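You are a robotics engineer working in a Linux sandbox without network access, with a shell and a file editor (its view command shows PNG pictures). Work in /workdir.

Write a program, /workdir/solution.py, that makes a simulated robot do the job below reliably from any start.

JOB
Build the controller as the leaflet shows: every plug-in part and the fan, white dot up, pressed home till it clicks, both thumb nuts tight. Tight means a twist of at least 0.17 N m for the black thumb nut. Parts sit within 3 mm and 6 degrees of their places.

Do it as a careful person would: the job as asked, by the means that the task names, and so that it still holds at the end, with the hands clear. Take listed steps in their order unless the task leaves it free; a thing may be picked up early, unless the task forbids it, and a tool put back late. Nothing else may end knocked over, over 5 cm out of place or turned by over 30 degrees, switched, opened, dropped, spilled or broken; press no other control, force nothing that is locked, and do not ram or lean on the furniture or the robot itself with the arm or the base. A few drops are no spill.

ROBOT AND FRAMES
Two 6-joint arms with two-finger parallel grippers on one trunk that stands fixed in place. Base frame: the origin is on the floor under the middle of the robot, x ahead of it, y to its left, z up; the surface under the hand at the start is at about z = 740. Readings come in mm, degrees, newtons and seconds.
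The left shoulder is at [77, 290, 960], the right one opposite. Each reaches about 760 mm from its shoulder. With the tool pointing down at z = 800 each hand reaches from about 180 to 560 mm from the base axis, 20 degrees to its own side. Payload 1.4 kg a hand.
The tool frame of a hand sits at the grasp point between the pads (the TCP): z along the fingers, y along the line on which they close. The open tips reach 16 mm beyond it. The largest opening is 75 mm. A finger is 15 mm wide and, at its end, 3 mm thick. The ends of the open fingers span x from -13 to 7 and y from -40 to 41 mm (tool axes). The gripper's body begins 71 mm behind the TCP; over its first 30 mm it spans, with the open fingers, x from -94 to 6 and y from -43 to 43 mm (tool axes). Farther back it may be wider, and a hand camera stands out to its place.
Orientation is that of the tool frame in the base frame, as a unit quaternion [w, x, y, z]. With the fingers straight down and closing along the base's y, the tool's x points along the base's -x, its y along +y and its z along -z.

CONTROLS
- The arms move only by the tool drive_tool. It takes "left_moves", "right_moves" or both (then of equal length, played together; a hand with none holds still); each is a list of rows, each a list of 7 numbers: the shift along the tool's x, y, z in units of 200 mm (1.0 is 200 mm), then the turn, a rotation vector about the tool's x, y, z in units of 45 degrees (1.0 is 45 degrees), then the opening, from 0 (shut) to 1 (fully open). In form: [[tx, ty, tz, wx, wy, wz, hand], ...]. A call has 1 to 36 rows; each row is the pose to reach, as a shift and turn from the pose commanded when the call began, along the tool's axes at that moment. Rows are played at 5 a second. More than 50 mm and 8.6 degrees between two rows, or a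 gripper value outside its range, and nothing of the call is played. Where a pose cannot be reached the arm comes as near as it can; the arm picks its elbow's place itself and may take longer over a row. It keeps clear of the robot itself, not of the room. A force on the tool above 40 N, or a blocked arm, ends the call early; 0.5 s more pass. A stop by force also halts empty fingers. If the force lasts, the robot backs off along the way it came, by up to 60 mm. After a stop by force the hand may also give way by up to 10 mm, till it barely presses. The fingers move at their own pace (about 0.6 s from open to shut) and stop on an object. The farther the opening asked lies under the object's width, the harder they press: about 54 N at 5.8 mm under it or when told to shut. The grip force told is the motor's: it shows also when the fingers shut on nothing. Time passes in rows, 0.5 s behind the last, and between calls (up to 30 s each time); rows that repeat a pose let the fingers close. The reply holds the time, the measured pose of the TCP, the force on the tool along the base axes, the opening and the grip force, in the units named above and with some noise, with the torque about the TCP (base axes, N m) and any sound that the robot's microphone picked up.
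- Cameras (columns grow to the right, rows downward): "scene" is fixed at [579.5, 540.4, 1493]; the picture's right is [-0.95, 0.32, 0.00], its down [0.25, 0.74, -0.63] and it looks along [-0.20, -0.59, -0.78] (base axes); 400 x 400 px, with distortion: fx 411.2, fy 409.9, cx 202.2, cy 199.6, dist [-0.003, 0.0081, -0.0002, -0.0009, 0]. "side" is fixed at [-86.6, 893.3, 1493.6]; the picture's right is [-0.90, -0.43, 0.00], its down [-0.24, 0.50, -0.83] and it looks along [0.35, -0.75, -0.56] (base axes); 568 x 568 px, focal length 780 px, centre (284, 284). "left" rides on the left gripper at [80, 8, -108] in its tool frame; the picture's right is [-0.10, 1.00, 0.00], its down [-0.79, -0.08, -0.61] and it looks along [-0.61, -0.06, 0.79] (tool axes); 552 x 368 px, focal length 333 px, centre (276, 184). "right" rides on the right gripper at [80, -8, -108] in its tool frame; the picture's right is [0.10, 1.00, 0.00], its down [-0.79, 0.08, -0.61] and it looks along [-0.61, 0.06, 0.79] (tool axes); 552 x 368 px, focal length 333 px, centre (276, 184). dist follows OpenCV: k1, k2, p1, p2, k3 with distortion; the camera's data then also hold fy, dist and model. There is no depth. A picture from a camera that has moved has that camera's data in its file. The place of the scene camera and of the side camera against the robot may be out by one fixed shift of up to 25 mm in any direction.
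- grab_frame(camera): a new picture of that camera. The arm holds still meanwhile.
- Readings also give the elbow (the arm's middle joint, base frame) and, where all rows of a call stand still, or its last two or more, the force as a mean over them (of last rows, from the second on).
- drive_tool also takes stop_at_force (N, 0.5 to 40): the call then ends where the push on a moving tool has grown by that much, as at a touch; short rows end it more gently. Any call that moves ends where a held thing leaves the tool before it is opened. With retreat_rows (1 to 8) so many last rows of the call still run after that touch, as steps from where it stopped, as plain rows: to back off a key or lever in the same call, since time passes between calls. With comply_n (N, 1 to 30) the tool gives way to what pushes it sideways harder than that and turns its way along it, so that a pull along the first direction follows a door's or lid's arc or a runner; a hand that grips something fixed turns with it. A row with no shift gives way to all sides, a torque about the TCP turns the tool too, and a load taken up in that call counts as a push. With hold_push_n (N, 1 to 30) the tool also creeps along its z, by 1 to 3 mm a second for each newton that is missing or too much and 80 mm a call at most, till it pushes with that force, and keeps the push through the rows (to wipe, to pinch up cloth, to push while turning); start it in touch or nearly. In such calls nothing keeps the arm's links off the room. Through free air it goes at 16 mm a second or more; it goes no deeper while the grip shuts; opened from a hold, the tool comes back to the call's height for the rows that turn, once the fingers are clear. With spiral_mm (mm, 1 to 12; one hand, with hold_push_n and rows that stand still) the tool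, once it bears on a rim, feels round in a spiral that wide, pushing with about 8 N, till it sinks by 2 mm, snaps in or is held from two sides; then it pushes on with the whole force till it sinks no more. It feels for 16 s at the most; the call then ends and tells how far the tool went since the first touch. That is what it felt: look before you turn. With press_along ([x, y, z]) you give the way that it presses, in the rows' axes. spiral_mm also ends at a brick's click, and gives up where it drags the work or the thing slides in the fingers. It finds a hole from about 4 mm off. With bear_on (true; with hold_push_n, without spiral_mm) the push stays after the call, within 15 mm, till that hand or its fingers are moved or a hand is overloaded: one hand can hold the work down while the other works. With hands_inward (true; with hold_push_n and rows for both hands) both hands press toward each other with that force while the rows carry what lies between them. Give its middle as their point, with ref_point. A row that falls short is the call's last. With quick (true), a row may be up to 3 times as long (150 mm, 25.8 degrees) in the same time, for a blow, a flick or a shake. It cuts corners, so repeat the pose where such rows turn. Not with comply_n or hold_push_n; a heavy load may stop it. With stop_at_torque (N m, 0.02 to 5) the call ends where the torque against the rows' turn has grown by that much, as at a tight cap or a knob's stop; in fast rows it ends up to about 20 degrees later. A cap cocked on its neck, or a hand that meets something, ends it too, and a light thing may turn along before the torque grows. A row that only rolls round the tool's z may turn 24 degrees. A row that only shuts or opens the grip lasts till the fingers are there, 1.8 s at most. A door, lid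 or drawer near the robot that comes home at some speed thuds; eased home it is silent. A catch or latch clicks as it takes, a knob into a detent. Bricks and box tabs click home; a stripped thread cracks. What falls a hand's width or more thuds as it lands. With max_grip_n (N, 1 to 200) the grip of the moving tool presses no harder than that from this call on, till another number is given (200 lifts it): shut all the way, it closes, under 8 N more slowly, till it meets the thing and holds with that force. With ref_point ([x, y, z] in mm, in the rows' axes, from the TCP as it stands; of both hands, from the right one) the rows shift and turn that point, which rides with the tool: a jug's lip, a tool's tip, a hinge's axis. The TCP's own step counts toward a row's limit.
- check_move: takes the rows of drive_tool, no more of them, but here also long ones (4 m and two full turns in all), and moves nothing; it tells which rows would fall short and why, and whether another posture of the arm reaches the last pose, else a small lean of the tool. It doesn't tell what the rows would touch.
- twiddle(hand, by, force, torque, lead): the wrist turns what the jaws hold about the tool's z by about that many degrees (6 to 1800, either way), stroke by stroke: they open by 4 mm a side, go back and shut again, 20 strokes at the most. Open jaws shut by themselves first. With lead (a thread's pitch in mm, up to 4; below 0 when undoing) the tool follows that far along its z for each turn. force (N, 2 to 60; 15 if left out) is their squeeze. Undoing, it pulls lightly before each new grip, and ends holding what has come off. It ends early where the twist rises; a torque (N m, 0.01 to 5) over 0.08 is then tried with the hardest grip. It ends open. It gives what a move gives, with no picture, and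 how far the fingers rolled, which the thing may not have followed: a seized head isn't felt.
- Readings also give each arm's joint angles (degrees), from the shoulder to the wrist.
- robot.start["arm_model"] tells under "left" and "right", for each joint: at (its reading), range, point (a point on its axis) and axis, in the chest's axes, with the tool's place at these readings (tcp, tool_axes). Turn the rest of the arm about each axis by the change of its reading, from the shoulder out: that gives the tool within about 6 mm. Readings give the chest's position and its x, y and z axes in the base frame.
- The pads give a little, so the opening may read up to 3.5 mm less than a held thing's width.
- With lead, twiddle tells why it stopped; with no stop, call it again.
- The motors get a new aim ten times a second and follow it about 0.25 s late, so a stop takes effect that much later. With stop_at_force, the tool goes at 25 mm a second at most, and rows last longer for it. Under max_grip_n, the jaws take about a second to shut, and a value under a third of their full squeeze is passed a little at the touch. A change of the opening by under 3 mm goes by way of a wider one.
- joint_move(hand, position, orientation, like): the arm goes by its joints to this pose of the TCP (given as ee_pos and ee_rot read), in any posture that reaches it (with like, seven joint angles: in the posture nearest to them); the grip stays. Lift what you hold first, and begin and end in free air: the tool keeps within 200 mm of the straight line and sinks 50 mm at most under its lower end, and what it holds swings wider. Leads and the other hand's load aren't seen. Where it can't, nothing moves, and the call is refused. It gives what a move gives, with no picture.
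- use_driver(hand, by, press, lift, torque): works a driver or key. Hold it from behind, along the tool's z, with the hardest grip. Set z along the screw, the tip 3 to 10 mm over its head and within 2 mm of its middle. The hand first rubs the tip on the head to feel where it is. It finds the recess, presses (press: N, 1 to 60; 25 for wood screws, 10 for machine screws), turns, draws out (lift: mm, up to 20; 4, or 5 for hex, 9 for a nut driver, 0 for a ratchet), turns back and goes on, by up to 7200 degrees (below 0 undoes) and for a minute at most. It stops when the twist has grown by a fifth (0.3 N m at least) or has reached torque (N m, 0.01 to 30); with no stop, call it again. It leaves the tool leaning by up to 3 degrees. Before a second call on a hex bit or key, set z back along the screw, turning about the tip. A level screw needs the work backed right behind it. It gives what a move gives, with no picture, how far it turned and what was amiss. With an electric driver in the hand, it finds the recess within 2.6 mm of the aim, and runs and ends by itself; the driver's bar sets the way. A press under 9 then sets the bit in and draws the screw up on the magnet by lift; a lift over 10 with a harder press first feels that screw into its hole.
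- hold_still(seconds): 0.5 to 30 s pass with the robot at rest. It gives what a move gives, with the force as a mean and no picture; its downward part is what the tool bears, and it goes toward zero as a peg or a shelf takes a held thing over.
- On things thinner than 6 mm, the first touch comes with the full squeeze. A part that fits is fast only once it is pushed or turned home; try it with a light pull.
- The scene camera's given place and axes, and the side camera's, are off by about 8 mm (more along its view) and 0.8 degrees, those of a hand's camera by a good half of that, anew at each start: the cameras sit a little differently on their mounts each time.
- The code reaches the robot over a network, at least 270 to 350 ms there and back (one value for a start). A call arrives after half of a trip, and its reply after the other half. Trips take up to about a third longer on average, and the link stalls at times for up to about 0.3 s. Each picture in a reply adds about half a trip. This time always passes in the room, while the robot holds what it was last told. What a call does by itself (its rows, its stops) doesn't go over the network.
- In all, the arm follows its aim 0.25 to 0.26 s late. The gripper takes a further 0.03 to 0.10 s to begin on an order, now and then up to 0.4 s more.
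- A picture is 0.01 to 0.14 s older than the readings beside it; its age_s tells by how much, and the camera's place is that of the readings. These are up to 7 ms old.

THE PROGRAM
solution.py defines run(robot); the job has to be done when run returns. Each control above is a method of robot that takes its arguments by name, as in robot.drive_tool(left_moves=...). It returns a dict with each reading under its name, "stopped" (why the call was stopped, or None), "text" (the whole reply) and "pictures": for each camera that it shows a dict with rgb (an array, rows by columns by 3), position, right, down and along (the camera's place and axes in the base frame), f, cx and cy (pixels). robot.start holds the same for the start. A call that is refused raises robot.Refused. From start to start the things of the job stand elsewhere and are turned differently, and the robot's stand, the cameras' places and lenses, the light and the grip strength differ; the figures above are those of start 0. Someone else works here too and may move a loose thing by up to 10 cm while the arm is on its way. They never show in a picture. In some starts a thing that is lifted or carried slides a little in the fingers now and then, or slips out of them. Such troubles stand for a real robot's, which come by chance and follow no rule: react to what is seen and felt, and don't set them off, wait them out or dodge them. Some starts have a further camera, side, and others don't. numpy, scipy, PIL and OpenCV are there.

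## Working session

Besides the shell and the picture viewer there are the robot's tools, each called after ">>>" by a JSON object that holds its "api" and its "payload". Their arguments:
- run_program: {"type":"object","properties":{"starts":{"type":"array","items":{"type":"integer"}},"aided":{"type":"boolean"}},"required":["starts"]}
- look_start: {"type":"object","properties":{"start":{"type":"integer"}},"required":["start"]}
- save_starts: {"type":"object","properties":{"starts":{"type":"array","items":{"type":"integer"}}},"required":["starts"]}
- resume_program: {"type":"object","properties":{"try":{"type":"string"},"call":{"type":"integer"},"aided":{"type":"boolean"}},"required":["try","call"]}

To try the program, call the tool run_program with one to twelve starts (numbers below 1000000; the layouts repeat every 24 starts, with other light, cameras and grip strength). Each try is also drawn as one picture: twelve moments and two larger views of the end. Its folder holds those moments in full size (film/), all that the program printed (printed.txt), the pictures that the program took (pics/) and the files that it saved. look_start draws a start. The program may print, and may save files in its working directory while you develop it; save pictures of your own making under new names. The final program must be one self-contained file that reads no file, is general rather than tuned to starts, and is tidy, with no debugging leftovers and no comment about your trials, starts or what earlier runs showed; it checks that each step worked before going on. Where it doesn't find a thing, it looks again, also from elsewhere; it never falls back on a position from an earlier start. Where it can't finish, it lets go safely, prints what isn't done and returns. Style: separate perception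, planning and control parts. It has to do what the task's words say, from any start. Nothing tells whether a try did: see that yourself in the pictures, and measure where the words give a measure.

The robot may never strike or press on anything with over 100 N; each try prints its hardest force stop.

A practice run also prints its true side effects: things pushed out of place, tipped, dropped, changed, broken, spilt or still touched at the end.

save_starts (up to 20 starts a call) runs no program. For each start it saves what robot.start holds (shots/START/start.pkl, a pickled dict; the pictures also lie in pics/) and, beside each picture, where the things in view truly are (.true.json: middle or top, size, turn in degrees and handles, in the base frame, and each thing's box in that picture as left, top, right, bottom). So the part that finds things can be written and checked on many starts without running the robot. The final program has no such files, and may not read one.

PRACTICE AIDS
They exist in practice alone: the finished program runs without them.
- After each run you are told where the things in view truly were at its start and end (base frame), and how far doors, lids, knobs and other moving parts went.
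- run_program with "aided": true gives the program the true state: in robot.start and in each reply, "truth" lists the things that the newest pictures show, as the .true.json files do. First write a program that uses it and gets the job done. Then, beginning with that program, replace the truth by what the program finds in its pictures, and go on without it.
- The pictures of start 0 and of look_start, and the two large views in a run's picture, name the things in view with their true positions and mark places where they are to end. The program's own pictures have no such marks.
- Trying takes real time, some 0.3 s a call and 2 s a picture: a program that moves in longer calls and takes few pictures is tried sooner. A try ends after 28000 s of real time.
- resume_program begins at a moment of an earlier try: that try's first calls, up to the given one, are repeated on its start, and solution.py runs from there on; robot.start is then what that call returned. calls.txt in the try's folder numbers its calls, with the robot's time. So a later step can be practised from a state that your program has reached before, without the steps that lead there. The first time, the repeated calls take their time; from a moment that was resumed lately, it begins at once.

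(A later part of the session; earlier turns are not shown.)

```bash
cd /workdir/dev; cat src/70_control* src/75_arms*
```

```text
# ======================================================================================================================
# Control
# ======================================================================================================================

class Mishap(Exception):
    """Something went wrong that a new attempt may mend."""


class Defeat(Exception):
    """The job cannot go on."""


class Link:
    """Passes calls to the robot, keeps its latest readings and counts the clicks that it has heard."""

    def __init__(self, robot):
        self.robot, self.reply, self.clicks = robot, robot.start, 0

    def call(self, name, **arguments):
        try:
            self.reply = getattr(self.robot, name)(**arguments)
        except self.robot.Refused as refusal:
            raise Mishap(f'the robot refused a call: {refusal}') from refusal
        self.clicks += bool(re.search(r'heard:.*(snap|click)', self.reply['text']))
        return self.reply


class Hand:
    """Moves one hand to true poses, by way of its arm's model. `aim` is the pose that the robot was last told."""

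    def __init__(self, link, world, name):
        self.link, self.world, self.name, self.arm = link, world, name, world.arms[name]
        self.opening, self.aim = FULL_OPENING, self.reading
        self.reported_mount = camera_mount(name)

    @property
    def reading(self):
        return pose(from_quaternion(self.link.reply[self.name + '_ee_rot']), self.link.reply[self.name + '_ee_pos'])

    @property
    def joints(self):
        return joints_for(self.name, self.reading)

    @property
    def pose(self):
        return self.arm.true_pose(self.joints)

    @property
    def width(self):
        return float(self.link.reply[self.name + '_grip_width'])

    @property
    def torque(self):
        """How hard the load resists being turned clockwise, as seen from above."""
        return float(self.link.reply[self.name + '_ft_torque'][2])

    def reading_at(self, T):
        """What the robot reads when the tool is truly at T."""
        joints = self.arm.joints_for(T)
        return tool_pose(self.name, joints) if joints.any() else self.reading @ inv(self.pose) @ T

    def play(self, aims, **options):
        """Drives through poses as the robot reads them; True if nothing stopped it."""
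        for first in range(0, len(aims), 36):
            some, backward = aims[first:first + 36], inv(self.aim)
            rows = [[*(twist(backward @ T) / ([200] * 3 + [45] * 3)).tolist(), self.opening / FULL_OPENING] for T in some]
            reply = self.link.call('drive_tool', **{self.name + '_moves': rows}, **options)
            on_track = not reply['stopped'] and 'hold_push_n' not in options and 'out of reach' not in reply['text']
            self.aim = some[-1] if on_track else self.reading
            if self.world.load_of(self.name) and self.opening == 0 and self.width < 1.5:
                raise Mishap('a thing has slipped out of the fingers')
            if reply['stopped']:
                return False
        return True

    def set_opening(self, opening, **options):
        self.opening = float(np.clip(opening, 0, FULL_OPENING))
        self.play([self.aim], **options)

    def line(self, T, step=25.0, start=None, **options):
        """Moves straight to T. Given the `start` that it was last sent to, it keeps the present trim of its aim."""
        trim = np.eye(4) if start is None else inv(self.reading_at(start)) @ self.aim
        start = self.arm.true_pose(joints_for(self.name, self.aim)) if start is None else start
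        way = twist(inv(start) @ T)
        count = int(max(np.linalg.norm(way[:3]) / step, np.linalg.norm(way[3:]) / 6)) + 1
        return self.play([self.reading_at(blend(start, T, k / count)) @ trim for k in range(1, count + 1)], **options)

    def miss(self, T):
        """How far the tool is from T, in mm; a degree counts as 1.5 mm."""
        return np.linalg.norm(twist(inv(self.pose) @ T) * [1, 1, 1, 1.5, 1.5, 1.5])

    def settle(self, T, tolerance=0.8):
        """Trims the aim till the soft arm has truly come to T."""
        for _ in range(2):
            if not tolerance < self.miss(T) < 12 or not self.play([self.aim @ untwist(0.55 * twist(inv(self.reading) @ self.reading_at(T)))]):
                break
        return self.miss(T)

    def follow(self, postures):
        return self.play([tool_pose(self.name, joints) for joints in postures])

    def relax(self):
        """In free air, a reading far from the aim means that the robot has been told another pose than was thought."""
        lag = twist(inv(self.aim) @ self.reading)
        if np.linalg.norm(lag[:3]) > 4 or np.linalg.norm(lag[3:]) > 1:
            self.aim = self.reading

    def picture(self, data=None):
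        picture = Picture(data or self.link.robot.grab_frame(camera=self.name)['pictures'][self.name])
        picture.hand, picture.opening = self.name, self.width
        picture.joints = joints_for(self.name, picture.camera @ inv(self.reported_mount))
        return picture

    def push(self, force, moves=(np.eye(4),) * 5, **options):
        """Creeps downward till the tool pushes with that force, while it makes small moves (given in the room's frame)."""
        here = self.pose
        backward = inv(self.reading_at(here))
        along = unit((backward @ self.reading_at(shift(z=-5) @ here))[:3, 3])
        aims = [self.aim @ backward @ self.reading_at(move @ here) for move in moves]
        if self.play(aims, hold_push_n=force, press_along=along.tolist(), **options) and 'spiral_mm' not in options:
            self.aim = aims[-1] @ shift(*along * ((inv(aims[-1]) @ self.reading)[:3, 3] @ along + 2))
        return self.link.reply




class Arms:
    """Moves the hands through free air, one at a time, and takes their pictures."""

    def __init__(self, robot):
        self.link, self.world = Link(robot), World()
        self.planner = Planner(self.world)
        self.hands = {name: Hand(self.link, self.world, name) for name in HANDS}
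        self.busy = HANDS[0]

    def calibrate(self, hand):
        """Finds how the camera sits on the hand."""
        eye, support = locate_camera(Picture(self.link.robot.start['pictures'][hand.name]), hand.name, hand.width)
        if support < 0.5:
            self.park(hand)
            eye, support = max((eye, support), locate_camera(hand.picture(), hand.name, hand.width), key=lambda found: found[1])
        hand.arm.eye = eye

    def go(self, hand, T, opening=None):
        end = hand.arm.joints_for(T)
        if not end.any():
            raise Mishap('a pose is out of reach')
        hand.opening = hand.opening if opening is None else opening
        hand.relax()
        if not hand.follow(self.planner.route(hand.name, joints_for(hand.name, hand.aim), end, max(hand.opening, hand.width))):
            raise Mishap('a hand was stopped on its way')
        hand.relax()

    def park(self, hand):
        side = SIDE[hand.name]
        T = pose(rz(50 * side) @ DOWN, (230, 480 * side, 960))
        if hand.miss(T) > 60:
            self.go(hand, T)

    def use(self, name):
        """That hand, once the other one is out of its way."""
        self.park(self.hands[HANDS[1 - HANDS.index(name)]])
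        self.busy = name
        return self.hands[name]

    def look(self, hand):
        picture = hand.picture()
        self.world.observe(picture)
        return picture


class Scout:
    """Takes the cameras to where things are to be seen."""

    # Poses of the left hand that show its half of the table: x, y, z, pitch, yaw.
    TOURS = (((220, 230, 970, 5, 5), (300, 200, 990, 0, 45), (470, 320, 960, -27, 0), (460, 240, 950, -10, 30), (450, 160, 950, -7, 20),
              (270, 80, 950, 15, 20)),
             ((250, 400, 930, 5, 40), (400, 400, 930, -10, 40), (520, 330, 930, -25, -20), (510, 140, 930, -20, -30),
              (380, 250, 920, 0, -40), (370, 60, 920, 0, -50), (260, 170, 930, 15, -30)))

    def __init__(self, arms):
        self.arms, self.world, self.finder = arms, arms.world, Finder(arms.world)

    def tour(self, stops):
        pictures = []
        for name in sorted(HANDS, key=lambda name: name != self.arms.busy):
            hand, side = self.arms.use(name), SIDE[name]
            for x, y, z, pitch, yaw in stops:
                self.arms.go(hand, pose(rz(yaw * side) @ ry(pitch) @ DOWN, (x, y * side, z)), 0)
                pictures.append(self.arms.look(hand))
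        return pictures

    def views(self, point, distance, count, earlier=()):
        """The earlier pictures of a place, and more of it from other sides."""
        pictures = list(earlier)
        for _ in range(count):
            name, tool = self.arms.planner.viewpoint(point, distance, [picture.camera for picture in pictures], self.arms.busy)
            if name:
                hand = self.arms.use(name)
                self.arms.go(hand, tool, 0)
                pictures.append(self.arms.look(hand))
        return pictures

    def survey(self):
        """Looks over the whole table and enters all that is on it."""
        world, finder, pictures = self.world, self.finder, []
        for stops in self.TOURS:
            pictures += self.tour(stops)
            if finder.set_up(pictures):
                break
        else:
            raise Defeat('the base, the board, the bridge or the holders were not found')
        finder.find_fixtures(pictures)
        unclear = []
        for name in ('fan', 'nut', 'processor', 'driver', 'fuse', 'relay', 'terminal', 'spacer'):
            for sighting in finder.sightings(pictures, KINDS[name]):
                if sighting.clear and world.lacks(KINDS[name]):
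                    finder.enter(Thing(KINDS[name], None), sighting)
                else:
                    unclear.append((KINDS[name], sighting.middle))
        for kind, point in unclear:
            if world.lacks(kind):
                self.examine(Thing(kind, None), point)

    def confirm(self, thing, distance):
        """Whether a new picture, or a second one, shows the thing where it is thought to be."""
        thing.confirmed, pictures = False, []
        for _ in range(2):
            pictures = pictures if thing.confirmed else self.views(thing.middle, distance, 1, pictures)
        return thing.confirmed

    def examine(self, thing, point):
        """Looks closely at a place; True if the thing is there. Then the world holds its pose."""
        if thing.kind.large:
            return self.confirm(thing, 250)
        self.world.forget(thing)
        pictures = []
        for count in (2, 1):
            pictures = self.views(point, 190, count, pictures)
            best = self.finder.identify(pictures, thing.kind, point, True)
            if not best.clear and pictures:
                best = max([best, *self.finder.sightings(pictures, thing.kind)], key=lambda sighting: sighting.merit)
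            if best.clear and np.linalg.norm(best.middle - point) < 25:
                self.finder.enter(thing, best, pictures[-1])
                return True
            if best.merit < 0.4:
                break
            point, pictures = best.middle, pictures if np.linalg.norm(best.middle - point) < 25 else pictures[-1:]
        return False

    def search(self, thing):
        """Looks for a thing that is not where it was thought to be: round that place first, then everywhere."""
        for stops in [None] * (thing.pose is not None) + list(self.TOURS):
            if thing not in self.world.assembly():
                self.world.forget(thing)
            pictures = self.tour(stops) if stops else self.views(np.r_[thing.middle[:2], TABLE_TOP + 20], 300, 3)
            if thing.kind.large:
                if self.finder.relocate(pictures, thing) and self.examine(thing, thing.middle):
                    return True
            elif any(self.examine(thing, sighting.middle) for sighting in self.finder.sightings(pictures, thing.kind)[:3]
                     if sighting.merit > (0.3 if stops else 0.7)):
                return True
        return False

    def update(self, thing):
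        return self.examine(thing, thing.middle) or self.search(thing)

    def fetch(self, kind):
        """A loose thing of that kind that has just been seen."""
        world = self.world
        for thing in [thing for thing in world.things if thing.misses > 1 and thing.kind.colour not in (None, WHITE) and thing.kind is not kind]:
            self.update(thing)
        loose = [thing for thing in world.of_kind(kind.name) if not thing.built_in]
        thing = min(loose, key=lambda thing: len(thing.failures), default=Thing(kind, None))
        if not (self.update(thing) if loose else self.search(thing)):
            raise Mishap(f'no {kind.name} was found')
        return thing


class Fitter:
    """Takes things up and puts them in place."""

    TIGHT = 0.3
    THREAD_PITCH, THREAD_START = 1.0, 7.0

    def __init__(self, arms):
        self.arms, self.world, self.planner, self.link = arms, arms.world, arms.planner, arms.link
        self.hand = self.thing = self.origin = self.width = None
        self.heading = 0.0

    def pick(self, transfer):
        hand, thing = self.arms.use(transfer.hand), transfer.thing
        self.hand, self.thing, self.width = hand, thing, transfer.width

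        def tool():
            return thing.pose @ transfer.take @ transfer.grasp

        thing.failures.append((hand.name, tool()))
        self.arms.go(hand, raised(tool(), HOVER), transfer.opening)
        self.arms.look(hand)
        if thing.misses:
            raise Mishap(f'the {thing.kind.name} is no longer there')
        hand.line(raised(tool(), 14))
        hand.settle(raised(tool(), 14), 1)
        if hand.miss(raised(tool(), 14)) > 6 or not hand.line(tool(), 8, raised(tool(), 14)) or hand.settle(tool()) > 5:
            raise Mishap(f'the hand did not get round the {thing.kind.name}')
        hand.set_opening(0)
        if not -4.5 < hand.width - self.width < 2:
            hand.set_opening(max(transfer.opening, hand.width + 2 * FINGER_PLAY))
            raise Mishap(f'the fingers missed the {thing.kind.name}')
        thing.failures.pop()
        self.origin = thing.pose @ transfer.take
        self.world.take(thing, hand.name, inv(hand.pose) @ self.origin, inv(transfer.grasp))
        self.lift(hand)

    def lift(self, hand):
        """Raises a hand; over the posts, so far that its load is clear of them."""
        load, rise = self.world.load_of(hand.name), HOVER
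        if load:
            corners = apply(inv(self.world.one('base').pose) @ hand.pose @ load.grip, load.shape.corners)
            if any((corners[:, :2].min(0) < post).all() and (corners[:, :2].max(0) > post).all() for post in POSTS):
                rise = max(POST_TOP + 12 - corners[:, 2].min(), 5)
        hand.line(raised(hand.pose, rise))

    def let_go(self, T):
        """Opens the hand without a jerk, and leaves the thing at T."""
        hand = self.hand
        hand.play([shift(z=0.3) @ hand.reading])
        self.world.put(self.thing, T, spread(1, 1, 1.5, 1, 1, 0.01 if self.thing.kind.round else 2))
        hand.set_opening(self.width + 2 * FINGER_PLAY + 4 * self.thing.kind.round)
        self.lift(hand)

    def tool_at(self, T, height):
        return shift(z=height) @ T @ inv(self.thing.grip)

    def height_over(self, T):
        return (self.hand.pose @ self.thing.grip)[2, 3] - T[2, 3]

    def set_down(self, T):
        hand = self.hand
        self.arms.go(hand, self.tool_at(T, 25))
        self.arms.look(hand)
        hand.line(self.tool_at(T, 4), 10)
        if hand.miss(self.tool_at(T, 4)) > 12:
            self.thing.failures.append((hand.name, self.tool_at(T, 0)))
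            raise Mishap(f'the {self.thing.kind.name} could not be set down')
        hand.push(4, [np.eye(4)] * 7)
        self.let_go(hand.pose @ self.thing.grip)

    def put_down_here(self):
        """Lowers whatever is still held till it rests, and lets go."""
        if self.thing and self.thing.hand:
            for _ in range(4):
                self.hand.push(4, [np.eye(4)] * 20)
            self.let_go(self.hand.pose @ self.thing.grip)

    def align(self, place, height):
        """Brings the load over its place, which is looked at anew."""
        hand = self.hand
        for _ in range(3):
            hand.line(self.tool_at(place(), height))
            hand.settle(self.tool_at(place(), height), 1.5)
            self.arms.look(hand)
            if not self.planner.suits(hand.name, self.thing, place(), self.width):
                raise Mishap(f'the {self.thing.kind.name} sits badly in the fingers')
            if hand.miss(self.tool_at(place(), height)) < 2:
                break
        if not any(thing.confirmed or not thing.misses for thing in self.world.assembly()):
            raise Mishap('the controller is no longer there')
        if hand.settle(self.tool_at(place(), height), 0.6) > 5:
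            raise Mishap(f'the hand did not get to the place of the {self.thing.kind.name}')

    def plug_in(self, step, place):
        """Presses the load into its socket till it clicks."""
        hand, clicks = self.hand, self.link.clicks
        for _ in range(3):
            self.align(place, step.rim + 5)
            hand.line(self.tool_at(place(), step.rim + 2))
            hand.push(25, spiral_mm=3)
            if self.link.clicks == clicks and self.height_over(place()) < 2:
                hand.push(30, [np.eye(4)] * 10)
            if self.link.clicks > clicks:
                return
            hand.line(shift(z=step.rim + 5 - self.height_over(place())) @ hand.pose)
        raise Mishap(f'the {self.thing.kind.name} did not click home')

    def wiggle(self, centre, size, turning):
        """Presses the load down lightly while moving it to and fro across the centre, so that it finds and follows a post."""
        here, moves = self.hand.pose @ self.thing.grip, []
        offset, yaw = centre[:2, 3] - here[:2, 3], wrap(yaw_of(centre) - yaw_of(here))
        for row in range(20):
            self.heading += 11
            share, swing = min(row / 3, 0.7), size * np.sin(np.pi * max(row - 1, 0) / 4.5)
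            turn = turning * (share * yaw + 0.6 * swing * np.sin(2.3 * self.heading * RAD))
            moves.append(shift(*share * offset + swing * rz(self.heading)[:2, 0]) @ about(rz(turn), here[:3, 3]))
        self.hand.push(4, moves)

    def slip_on(self, step, place, bottom=0.0):
        """Lowers the load over the posts, down to `bottom`. Where it lands on their tips, it tries again a little aside."""
        hand, turning = self.hand, self.thing.kind.large
        for trial in range(14):
            radius, angle = 0.7 * np.sqrt(trial), 2.4 * trial
            aside = flat(radius * np.cos(angle), radius * np.sin(angle), 0, 0.6 * turning * radius * np.sin(1.7 * trial))
            self.align(lambda: place() @ aside, step.rim + 4)
            height, stuck = step.rim, 0
            while stuck < (1 if height > step.rim - 3 else 5):
                self.wiggle(place() @ aside, 1.6 + 0.4 * stuck, turning)
                height, before = self.height_over(place()), height
                stuck = stuck + 1 if height > before - 1 else 0
                if height < bottom + 3:
                    return
            hand.line(shift(z=step.rim + 5 - height) @ hand.pose, 8)
        raise Mishap(f'the {self.thing.kind.name} did not go onto the posts')

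    def screw_down(self, low, high):
        """Turns a nut that sits on its thread, in strokes between the wrist's limits, till it is tight."""
        hand, grip, frame = self.hand, self.thing.grip, self.hand.pose @ self.thing.grip
        frame, angle, frictions = flat(*frame[:3, 3], yaw_of(frame) - high), high, []

        def tool(yaw, sink=0.0):
            return shift(z=-sink) @ frame @ pose(rz(yaw)) @ inv(grip)

        def turn_to(end, press=0.0, **options):
            nonlocal frame, angle
            yaws = np.linspace(angle, end, int((angle - end) / 8) + 2)[1:]
            free = hand.play([hand.reading_at(tool(yaw, press + (angle - yaw) / 360 * self.THREAD_PITCH)) for yaw in yaws], **options)
            if not free:
                end = low - 30 + (yaw_of(inv(frame) @ hand.pose @ grip) - low + 30) % 360
            frame, angle = shift(z=(end - angle) / 360 * self.THREAD_PITCH) @ frame, end
            return free

        def make_room():
            nonlocal angle
            if angle < low + 8:
                hand.opening = self.width + 2 * FINGER_PLAY + 2
                hand.play([hand.reading_at(tool(yaw)) for yaw in (angle, *np.linspace(angle, high, int((high - angle) / 8) + 2))])
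                hand.settle(tool(high), 1)
                hand.set_opening(0)
                angle = high

        for stroke in range(int(2 * 360 * self.THREAD_START / self.THREAD_PITCH / (high - low))):
            make_room()
            if turn_to(low, 1.5 * (stroke == 0), stop_at_torque=0.15):
                frictions.append(hand.torque)
                continue
            for _ in range(16):
                make_room()
                turn_to(angle - 5)
                hand.play([hand.aim] * 3)
                if hand.torque > self.TIGHT + max(np.median(frictions or [0.1]), 0):
                    return True
        return False

    def mount(self, step, turn):
        """Takes the load to its place, makes it fast there and lets go. Returns how it is turned in its seat."""
        hand, thing, tight = self.hand, self.thing, True
        if step.screwed:
            low, high = self.planner.roll_range(hand.name, thing, shift(z=step.rim + 10) @ step.goal(self.world))
            if high - low < 50:
                raise Mishap('the wrist has no room to turn the nut')
            turn = pose(rz(high))

        def place():
            return step.goal(self.world) @ turn

        thing.failures.append((hand.name, self.tool_at(place(), 0)))
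        self.arms.go(hand, self.tool_at(place(), step.rim + 18))
        if step.screwed:
            self.slip_on(step, place, self.THREAD_START)
            tight = self.screw_down(low, high)
        elif step.on_posts:
            self.slip_on(step, place)
            hand.push(5)
        else:
            self.plug_in(step, place)
        self.let_go(place())
        self.arms.look(hand)
        if not tight:
            raise Defeat('a nut did not get tight')
        return turn

    def recover(self):
        """Ends a failed attempt with the hand empty and in free air. Returns the thing if it has slipped out."""
        hand, thing, lost = self.hand, self.thing, None
        if hand and thing.hand and hand.width < 1.5:
            thing.pose, lost = hand.pose @ thing.grip, thing
            self.world.forget(thing)
        for hand in self.arms.hands.values():
            if hand.pose[2, 3] < TABLE_TOP + 110 or self.world.load_of(hand.name):
                self.lift(hand)
        if thing and thing.hand:
            self.set_down(self.origin)
        return lost
```

```bash
cd /workdir/dev; cat src/80_job*
```

```text
# ======================================================================================================================
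# The job
# ======================================================================================================================

class Job:
    ATTEMPTS = 12

    def __init__(self, robot):
        self.arms = Arms(robot)
        self.world, self.scout, self.fitter = self.arms.world, Scout(self.arms), Fitter(self.arms)
        self.open_steps = list(LEAFLET)

    def prepare(self):
        for hand in self.arms.hands.values():
            self.arms.calibrate(hand)
        self.scout.survey()

    def build(self):
        while self.open_steps:
            self.install(self.open_steps[0])
            self.open_steps.pop(0)

    def install(self, step):
        trouble = 'it did not come to sit in its place'
        for _ in range(self.ATTEMPTS):
            try:
                if self.attempt(step):
                    return
            except Mishap as mishap:
                trouble = str(mishap)
                print(f'Trying again: {trouble}.')
                self.recover()
        raise Defeat(trouble)

    def attempt(self, step):
        """Carries a thing one stage toward its place; True once it is seen or felt to sit there."""
        world, thing = self.world, self.scout.fetch(step.kind)
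        transfer = self.arms.planner.transfer(thing, step)
        if transfer is None:
            thing.failures.append((HANDS[0], np.eye(4)))
            raise Mishap(f'there is no way to take the {step.kind.name}')
        self.fitter.pick(transfer)
        if not transfer.final:
            self.fitter.set_down(transfer.target @ transfer.leave)
            return False
        turn = self.fitter.mount(step, transfer.leave)
        if step.on_posts and not step.screwed:
            if not thing.confirmed:
                self.scout.confirm(thing, 230)
            if thing.misses > 1 or not step.is_met(world, thing):
                return False
        world.build_in(thing, world.one(step.parent), step.seat @ turn)
        return True

    def recover(self):
        """Empties the hands, and finds what has been dropped or shifted."""
        for _ in range(3):
            try:
                lost = self.fitter.recover()
                if lost:
                    self.scout.search(lost)
                if all(thing.misses for thing in self.world.assembly()):
                    self.scout.update(self.world.assembly()[-1])
                return
            except Mishap as mishap:
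                print(f'While making good: {mishap}.')
        raise Defeat('the hands could not be freed')

    def wind_up(self):
        """Leaves both hands empty and clear of the work."""
        for action in (self.fitter.put_down_here, *[functools.partial(self.arms.park, hand) for hand in self.arms.hands.values()]):
            try:
                action()
            except Mishap as mishap:
                print(f'While clearing the hands: {mishap}.')


def run(robot):
    job = Job(robot)
    try:
        job.prepare()
        job.build()
    except (Defeat, Mishap) as reason:
        print(f'Stopped, because {reason}.')
    job.wind_up()
    print('Not done: ' + ', '.join(step.kind.name for step in job.open_steps) if job.open_steps else 'The controller is built.')
```

```bash
cd /workdir/dev; cat src/30_shapes* src/50_world*
```

```text
# ======================================================================================================================
# The things and the hand
# ======================================================================================================================

OTHER, GREEN, BLACK, GREY, METAL, WHITE, YELLOW, ORANGE, RED, PURPLE, BLUE, HOLE, MIRROR = range(13)

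TABLE_TOP, MAT_THICKNESS, REST_HEIGHT = 740.0, 9.0, 8.0
PLUGS = {'processor': (42, 8), 'driver': (8, 16), 'fuse': (14, 4.4), 'relay': (13, 9), 'terminal': (12, 8)}
# The sockets on the board, in the leaflet's order.
SOCKETS = [('processor', -44, 34.3), ('driver', -66, -32), ('driver', -30, -32), ('driver', 6, -32),
           ('fuse', 54, 2.1), ('relay', 52, 36.3), ('terminal', 44, -36), ('terminal', 80, -36)]
PLUG_HEIGHT, SOCKET_HEIGHT, FRAME_HEIGHT = 6.5, 7.0, 6.0
POSTS = [(92, 6), (-92, 6)]
BASE_THICKNESS, POST_TOP, STANDOFF = 6.8, 71.5, 9.2
BOARD_THICKNESS, BRIDGE_THICKNESS = 1.6, 3.0
SPACER_LENGTH, NUT_HEIGHT = 44.0, 14.0


def dot(x, y, diameter, z, stuff, facing=1):
    return rod(x, y, diameter, z, z + 0.02 * facing, stuff, 12 if diameter < 12 else 24)


def board_solids():
    solids = [box(0, 0, 203.5, 111.6, -BOARD_THICKNESS, 0, GREEN), box(10, 10, 26, 26, 0, 20, MIRROR)]
    for kind, x, y in SOCKETS:
        solids += walls(x, y, PLUGS[kind][0] + 5.45, PLUGS[kind][1] + 5.45, 2.2, 0, SOCKET_HEIGHT, BLACK, 0.75)
    return solids + [dot(x, y, 6.9, 0, HOLE) for x, y in POSTS]


def base_solids():
    solids = [box(0, 0, 216, 126, -BASE_THICKNESS, 0, GREY), box(0, -60.25, 216.05, 5.95, -4.5, 0.8, YELLOW)]
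    solids += [rod(x, y, 7.8, 0, STANDOFF, METAL, 6, 30) for x in (-88.2, 0, 88.2) for y in (-47.2, 47.2)]
    solids += [rod(x, y, 11.6, 0, STANDOFF, METAL, 6, 30) for x, y in POSTS]
    return solids + [rod(x, y, 5.9, STANDOFF, POST_TOP - 1, METAL, 12) for x, y in POSTS]


def bridge_solids():
    solids = [box(0, 0, 204, 50, -BRIDGE_THICKNESS, 0, WHITE), dot(0, 0, 33.8, 0, OTHER)]
    return solids + [dot(x, 0, 7, 0, HOLE) for x, _ in POSTS] + walls(0, 0, 46.5, 46.5, 2.8, 0, FRAME_HEIGHT, WHITE, 0.8)


def holder_solids():
    """The empty holders that are fixed on the mat."""
    places = [('fuse', -50, -60), ('terminal', 0, -60), ('terminal', 50, -60), ('driver', -50, 0), ('driver', 0, 0),
              ('driver', 50, 0), ('processor', -20, 55), ('relay', 55, 55)]
    return [wall for kind, x, y in places
            for wall in walls(x, y, PLUGS[kind][0] + 17.5, PLUGS[kind][1] + 17.5, 8.25, 0, 6, BLACK, 0.75)]


def plug_in(kind, *solids):
    return [box(0, 0, *PLUGS[kind], 0, PLUG_HEIGHT, BLACK), *solids]


def bore(diameter, length):
    return [dot(0, 0, diameter, length, HOLE), dot(0, 0, diameter, 0, HOLE, -1)]


class Kind:
    """A sort of thing. It looks the same in `turns` turns about its z.

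    Each of `holds` names a block that the fingers may pinch: (axes to close along, x, y, length, width, bottom, top).
    Closing along the `weak_axis` gives a less steady hold."""

    def __init__(self, name, solids, count=1, turns=1, holds=(), colour=None, weak_axis=None):
        self.name, self.shape, self.count, self.colour = name, Shape(solids), count, colour
        self.holds, self.weak_axis = holds, weak_axis
        self.symmetries = np.array([pose(rz(360 * k / turns)) for k in range(turns)])
        self.round = turns > 4
        self.large = self.shape.radius > 60
        self.least_support = 0.33 if colour == WHITE else 0.5


KINDS = {kind.name: kind for kind in (
    Kind('holders', holder_solids()),
    Kind('base', base_solids()),
    Kind('board', board_solids(), holds=[('xy', 10, 10, 26, 26, 0, 20)], weak_axis='y'),
    Kind('bridge', bridge_solids(), turns=2, weak_axis='x',
         holds=[('x', 0, 0, 46.5, 30, 0, FRAME_HEIGHT), ('y', 0, 0, 24, 50, -BRIDGE_THICKNESS, 0)]),
    Kind('processor', plug_in('processor', box(0, 0, 52, 22, PLUG_HEIGHT, 8.1, BLUE), box(6.5, 0, 30, 16, 8.1, 17.6, METAL),
                              box(-19.5, 0, 11.5, 11.5, 8.1, 17, METAL)),
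         holds=[('y', 1, 0, 19, 16, 8.1, 17.6), ('y', 0, 0, 16, 22, PLUG_HEIGHT, 8.1), ('x', 0, 0, 52, 16, PLUG_HEIGHT, 8.1)], colour=BLUE),
    Kind('driver', plug_in('driver', box(0, 0, 16, 22, PLUG_HEIGHT, 8.1, PURPLE),
                           *[box(0, 4.2 * k, 13.7, 1.5, 8.1, 19.3, PURPLE) for k in range(-2, 3)]),
         3, 2, [('xy', 0, 0, 13.7, 18.3, 8.1, 19.3), ('xy', 0, 0, 16, 22, PLUG_HEIGHT, 8.1), ('xy', 0, 0, 8, 16, 0, PLUG_HEIGHT)], PURPLE),
    Kind('fuse', plug_in('fuse', box(0, 0, 19, 6, PLUG_HEIGHT, 19.6, RED)), 1, 2, [('xy', 0, 0, 19, 6, PLUG_HEIGHT, 19.6)], RED),
    Kind('relay', plug_in('relay', box(0, 0, 19, 15.5, PLUG_HEIGHT, 22, YELLOW)), 1, 2, [('xy', 0, 0, 19, 15.5, PLUG_HEIGHT, 22)], YELLOW),
    Kind('terminal', plug_in('terminal', box(0, 0, 16, 12.3, PLUG_HEIGHT, 21.6, ORANGE)),
         2, 2, [('xy', 0, 0, 16, 12.3, PLUG_HEIGHT, 21.6)], ORANGE),
    Kind('spacer', [rod(0, 0, 14, 0, SPACER_LENGTH, WHITE, 20), *bore(7, SPACER_LENGTH)],
         2, 24, [('y', 0, 0, 2, 14, 20, SPACER_LENGTH)], WHITE),
    Kind('nut', [rod(0, 0, 24.9, 4, NUT_HEIGHT, BLACK, 12, 15), rod(0, 0, 14, 0, 4, BLACK, 12, 15), *bore(6.4, NUT_HEIGHT)],
         2, 24, [('y', 0, 0, 4, 23.7, 4, NUT_HEIGHT)], BLACK),
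    Kind('fan', [box(0, 0, 39.4, 39.4, 0, 19.5, BLACK), dot(0, 0, 16.8, 19.5, WHITE)], 1, 4, [('y', 0, 0, 24, 39.6, 0, 19.5)], BLACK))}

# The mat with its two pegs, in the frame of the holders.
MAT = Shape([box(236, -36, 638, 278, -MAT_THICKNESS, 0, OTHER)] + [rod(x, -127, 6, 0, 13, OTHER, 6) for x in (-35, 25)])

# The leaflet's card and the room that it takes with its stand; x points away from its printed face.
CARD, STAND = (Shape([Solid(*[[(x, y, z) for x, z in ((0, 0), (139.4, 262.2), (back, bottom))] for y in (-210, 210)], WHITE)])
               for back, bottom in ((139, 259), (190, 0)))
# The slab that carries both arms, with the room that the robot keeps round it, in the base frame.
TRUNK = Shape([box(50, 0, 220, 900, 822, 905, BLACK)])

# Sections through a finger, from its tip: z, x from and to, y from and to (counted from half the opening).
FINGER = ((16, -4.5, 6.5, 0.15, 2.8), (-11.2, -28.1, 7.2, 0.5, 7.4), (-47, -74, 8.2, 1.7, 21.8), (-53, -96, 8.2, 1.7, 25),
          (-67, -98, 8.2, 1.7, 25))
GRIPPER_FRONT = Shape([box(-60, 0, 80, 300, -90, -41, BLACK)])


def finger_solids(opening, play=0.0, sections=FINGER):
    """Both fingers, with the room that they sweep when each opens by `play` more."""
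    solids = []
    for s in (1, -1):
        rings = [[(x, s * (opening / 2 + y), z) for x, y in ((x0, y0), (x1, y0), (x1, y1 + play), (x0, y1 + play))]
                 for z, x0, x1, y0, y1 in sections]
        solids += [Solid(a, b, BLACK) for a, b in zip(rings, rings[1:])]
    return solids


@functools.lru_cache(None)
def hand_shape(opening, play=0.0):
    """Fingers, gripper body, wrist, and the camera with its bracket."""
    camera = [(91, -99.5), (106, -118.5), (84, -136), (69, -116.5)]
    return Shape(finger_solids(opening, play) + [box(-44, 0, 104, 100, -101, -60, BLACK), rod(-44, 0, 70, -200, -101, BLACK, 8),
                                                 Solid(*[[(x, y, z) for x, z in camera] for y in (-23, 23)], BLACK),
                                                 box(30, 0, 80, 24, -128, -116, BLACK)])


# ======================================================================================================================
# Perception: what is known of the arms and the things
# ======================================================================================================================

class Thing:
    """A thing lies free, rides in a `hand` (at `grip` in the tool frame) or is built onto a `parent` (at `seat`)."""

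    def __init__(self, kind, T):
        self.kind, self.shape, self.pose = kind, kind.shape, T
        self.rows = self.hand = self.grip = self.grip_doubt = self.parent = self.seat = None
        self.confirmed = self.built_in = False
        self.misses, self.failures = 0, []

    @property
    def middle(self):
        return apply(self.pose, self.shape.middle)


class World:
    """One Kalman filter over the errors of both arms and the poses of the things."""

    MEASURING_FLOOR = spread(0.15, 0.15, 0.2, 0.05, 0.05, 0.03)

    def __init__(self):
        self.arms = {hand: ArmModel(hand) for hand in HANDS}
        n = len(ArmModel.SIGMAS)
        self.arm_rows = {hand: np.arange(n) + k * n for k, hand in enumerate(HANDS)}
        self.cov = np.diag(np.tile(ArmModel.SIGMAS, 2) ** 2)
        self.last_joints = {hand: SQUARE_POSTURE for hand in HANDS}
        self.things, self.fixtures, self.rests = [], [(TRUNK, np.eye(4))], []

    def of_kind(self, name):
        return [thing for thing in self.things if thing.kind.name == name]

    def load_of(self, hand):
        return next((thing for thing in self.things if thing.hand == hand), None)

    def one(self, name):
        return next(iter(self.of_kind(name)), None)

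    def lacks(self, kind):
        return len(self.of_kind(kind.name)) < kind.count

    def assembly(self):
        """The base and the plates that are built onto it, from the bottom up."""
        return self.of_kind('base') + [thing for name in ('board', 'bridge') for thing in self.of_kind(name) if thing.built_in]

    def obstacles(self, without=()):
        things = [(thing.shape, thing.pose) for thing in self.things if not thing.hand and thing not in without]
        return things + self.fixtures + [(MAT, holders.pose) for holders in self.of_kind('holders')]

    def inside_mat(self, points):
        """How far each point lies inside the mat's edge."""
        local, edge = apply(inv(self.one('holders').pose), points)[..., :2], MAT.solids[0].corners[:, :2]
        return np.minimum(local - edge.min(0), edge.max(0) - local).min(-1)

    def ground(self, xy):
        """The height of the surface at each place: of the table, the mat, the base or the board."""
        height = np.full(np.shape(xy)[:-1], TABLE_TOP, np.float32)
        plates = [(thing.shape, thing.pose) for thing in self.of_kind('base') + self.of_kind('board') if not thing.hand]
        for shape, T in [(MAT, self.one('holders').pose)] + plates:
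            local, corners = (xy - T[:2, 3]) @ T[:2, :2], shape.solids[0].corners[:, :2]
            height = np.maximum(height, np.float32(T[2, 3]) * ((local > corners.min(0)) & (local < corners.max(0))).all(-1))
        return height

    def put(self, thing, T, doubt):
        """Takes a thing to lie free at T, whatever was known of it."""
        if thing.rows is None:
            thing.rows = np.arange(6) + len(self.cov)
            self.cov = np.pad(self.cov, (0, 6))
        if thing not in self.things:
            self.things.append(thing)
        thing.pose, thing.hand, thing.parent, thing.confirmed, thing.misses = T, None, None, False, 0
        self.cov[thing.rows] = self.cov[:, thing.rows] = 0
        self.loosen(thing, doubt)
        return thing

    def forget(self, thing):
        thing.hand = None
        if thing in self.things:
            self.things.remove(thing)

    def loosen(self, thing, doubt):
        self.cov[np.ix_(thing.rows, thing.rows)] += doubt

    def take(self, thing, hand, found, planned):
        """A hand has shut on a thing that it `found` at this pose. The pads have drawn it into line, as was `planned`."""
        middle = apply(found, thing.shape.middle)
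        middle[1] = apply(planned, thing.shape.middle)[1]
        R = turn_onto(found[:3, :3] @ planned[1, :3], [0, 1, 0]) @ found[:3, :3]
        thing.hand, thing.grip = hand, pose(R, middle - R @ thing.shape.middle)
        thing.grip_doubt = spread(1, 0.4, 0.7, 0.8, 1, 0.8, frame=thing.grip)

    def build_in(self, thing, parent, seat):
        """A plate stays a landmark of its own; a small thing goes with its parent from now on."""
        thing.built_in = True
        if not thing.kind.large:
            thing.parent, thing.seat, thing.pose = parent, seat, parent.pose @ seat

    def correct(self, change):
        for hand, arm in self.arms.items():
            arm.errors += change[self.arm_rows[hand]]
        for thing in self.things:
            thing.pose = thing.pose @ untwist(change[thing.rows])
        for thing in self.things:
            if thing.parent:
                thing.pose = thing.parent.pose @ thing.seat

    def pin(self, thing, axis, change, sigma):
        """Takes in that one number of a thing's twist has to change by so much."""
        column = self.cov[:, thing.rows[axis]].copy()
        gain = column / (column[thing.rows[axis]] + sigma ** 2)
        self.correct(gain * change)
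        self.cov -= np.outer(gain, column)

    def note_move(self, hand, joints):
        """The passing errors of an arm fade as its posture changes, and each joint that moves may take up its play."""
        moved, self.last_joints[hand] = np.abs(joints - self.last_joints[hand]), joints
        rows, kept = self.arm_rows[hand][ArmModel.PASSING], np.exp(-np.linalg.norm(moved) / 70)
        self.arms[hand].errors[ArmModel.PASSING] *= kept
        self.cov[rows] *= kept
        self.cov[:, rows] *= kept
        self.cov[rows, rows] += (1 - kept ** 2) * ArmModel.SIGMAS[ArmModel.PASSING] ** 2 + (0.02 + 0.05 * np.minimum(moved, 1)) ** 2

    def camera(self, picture):
        arm = self.arms[picture.hand]
        return arm.true_pose(picture.joints) @ arm.eye

    def around(self, picture, camera, thing, T):
        """The other things that overlap this one in the picture."""
        def bearing(shape, P):
            ray = apply(inv(camera) @ P, shape.middle)
            return unit(ray), np.arcsin(min(shape.radius / np.linalg.norm(ray), 1)) / RAD
        ray, size = bearing(thing.shape, T)
        others = [(other, *bearing(other.shape, other.pose)) for other in self.things if other is not thing and not other.hand]
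        return [(other.shape, inv(camera) @ other.pose) for other, ray_2, size_2 in others if angle_between(ray, ray_2) < size + size_2]

    def measure(self, picture, thing, extra_doubt=None, guess=None):
        """Fits a free thing to the picture and, if that works, corrects all that is known. Returns the fit."""
        arm, camera = self.arms[picture.hand], self.camera(picture)
        J = np.zeros((6, len(self.cov)))
        J[:, thing.rows] = np.eye(6)
        J[:, self.arm_rows[picture.hand]] = -adjoint(inv(thing.pose) @ camera @ inv(arm.eye)) @ arm.jacobian(picture.joints)
        doubt = J @ self.cov @ J.T + (0 if extra_doubt is None else extra_doubt)
        prior = doubt + self.MEASURING_FLOOR
        fit = Fit(picture, thing.shape, inv(camera) @ thing.pose, prior, self.around(picture, camera, thing, thing.pose), guess)
        if fit.good(thing.kind.least_support):
            if extra_doubt is not None:
                self.loosen(thing, extra_doubt)
            gain = self.cov @ J.T @ np.linalg.inv(prior)
            self.correct(gain @ fit.twist)
            self.cov -= gain @ (prior - np.linalg.inv(np.linalg.inv(prior) + fit.information)) @ gain.T
            self.cov = (self.cov + self.cov.T) / 2
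        return fit

    def measure_load(self, picture, thing, fingers):
        """Fits a held thing, which may have slid in the fingers."""
        to_camera, fits, to_thing = inv(self.arms[picture.hand].eye), [], adjoint(inv(thing.grip) @ shift(z=10))
        for slip, handicap in ((spread(0.3, 0.1, 0.3, 0.2, 0.7, 0.2), 0), (spread(4, 0.5, 4, 2, 10, 2), 0.1)):
            prior = thing.grip_doubt + to_thing @ slip @ to_thing.T
            fit = Fit(picture, thing.shape, to_camera @ thing.grip, prior, [(fingers, to_camera)])
            fits.append((fit.support - 0.006 * fit.surprise - handicap, fit, prior))
            if fit.good(0.75) and fit.surprise < 12:
                break
        _, fit, prior = max(fits, key=lambda entry: entry[0])
        if fit.good(thing.kind.least_support):
            thing.grip, thing.grip_doubt = inv(to_camera) @ fit.pose, np.linalg.inv(np.linalg.inv(prior) + fit.information)
        return fit

    def observe(self, picture):
        """Takes in a picture. Marks which of the things in view it confirms, and returns their fits."""
        hand, fits = picture.hand, {}
        to_camera, load = inv(self.arms[hand].eye), self.load_of(hand)
        fingers = Shape(finger_solids(picture.opening))
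        self.note_move(hand, picture.joints)
        picture.cover(GRIPPER_FRONT, to_camera)
        if load:
            fits[load] = self.measure_load(picture, load, fingers)
            picture.cover(load.shape, to_camera @ load.grip)
        picture.cover(fingers, to_camera)
        for thing in sorted(self.things, key=lambda t: self.nearness(picture, t), reverse=True):
            if not thing.hand and not thing.parent and self.nearness(picture, thing) > 0:
                fit = self.measure(picture, thing)
                if fit.seen > 30 and not fit.good(thing.kind.least_support) and thing.kind.name != 'holders':
                    fit = self.measure(picture, thing, spread(5, 5, 0.2, 0.2, 0.2, 3 if thing.kind.large else 10, frame=thing.pose))
                fits[thing] = fit
        for thing, fit in fits.items():
            thing.confirmed = fit.good(thing.kind.least_support)
            thing.misses = 0 if thing.confirmed else thing.misses + (fit.seen > 100 and fit.support < 0.5 * thing.kind.least_support)
        picture.camera = self.camera(picture)
        return fits

    def nearness(self, picture, thing):
        """How large a thing shows in the picture; 0 if too little of it is there to be of use."""
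        points = apply(inv(self.camera(picture)) @ thing.pose, thing.shape.points)
        share = np.mean(picture.shows(picture.project(points)) & (points[:, 2] > 40))
        size = thing.shape.radius * picture.f / max(points[:, 2].mean(), 40)
        return share * size if share > (0.25 if thing.kind.large else 0.7) and size > 12 else 0.0
```

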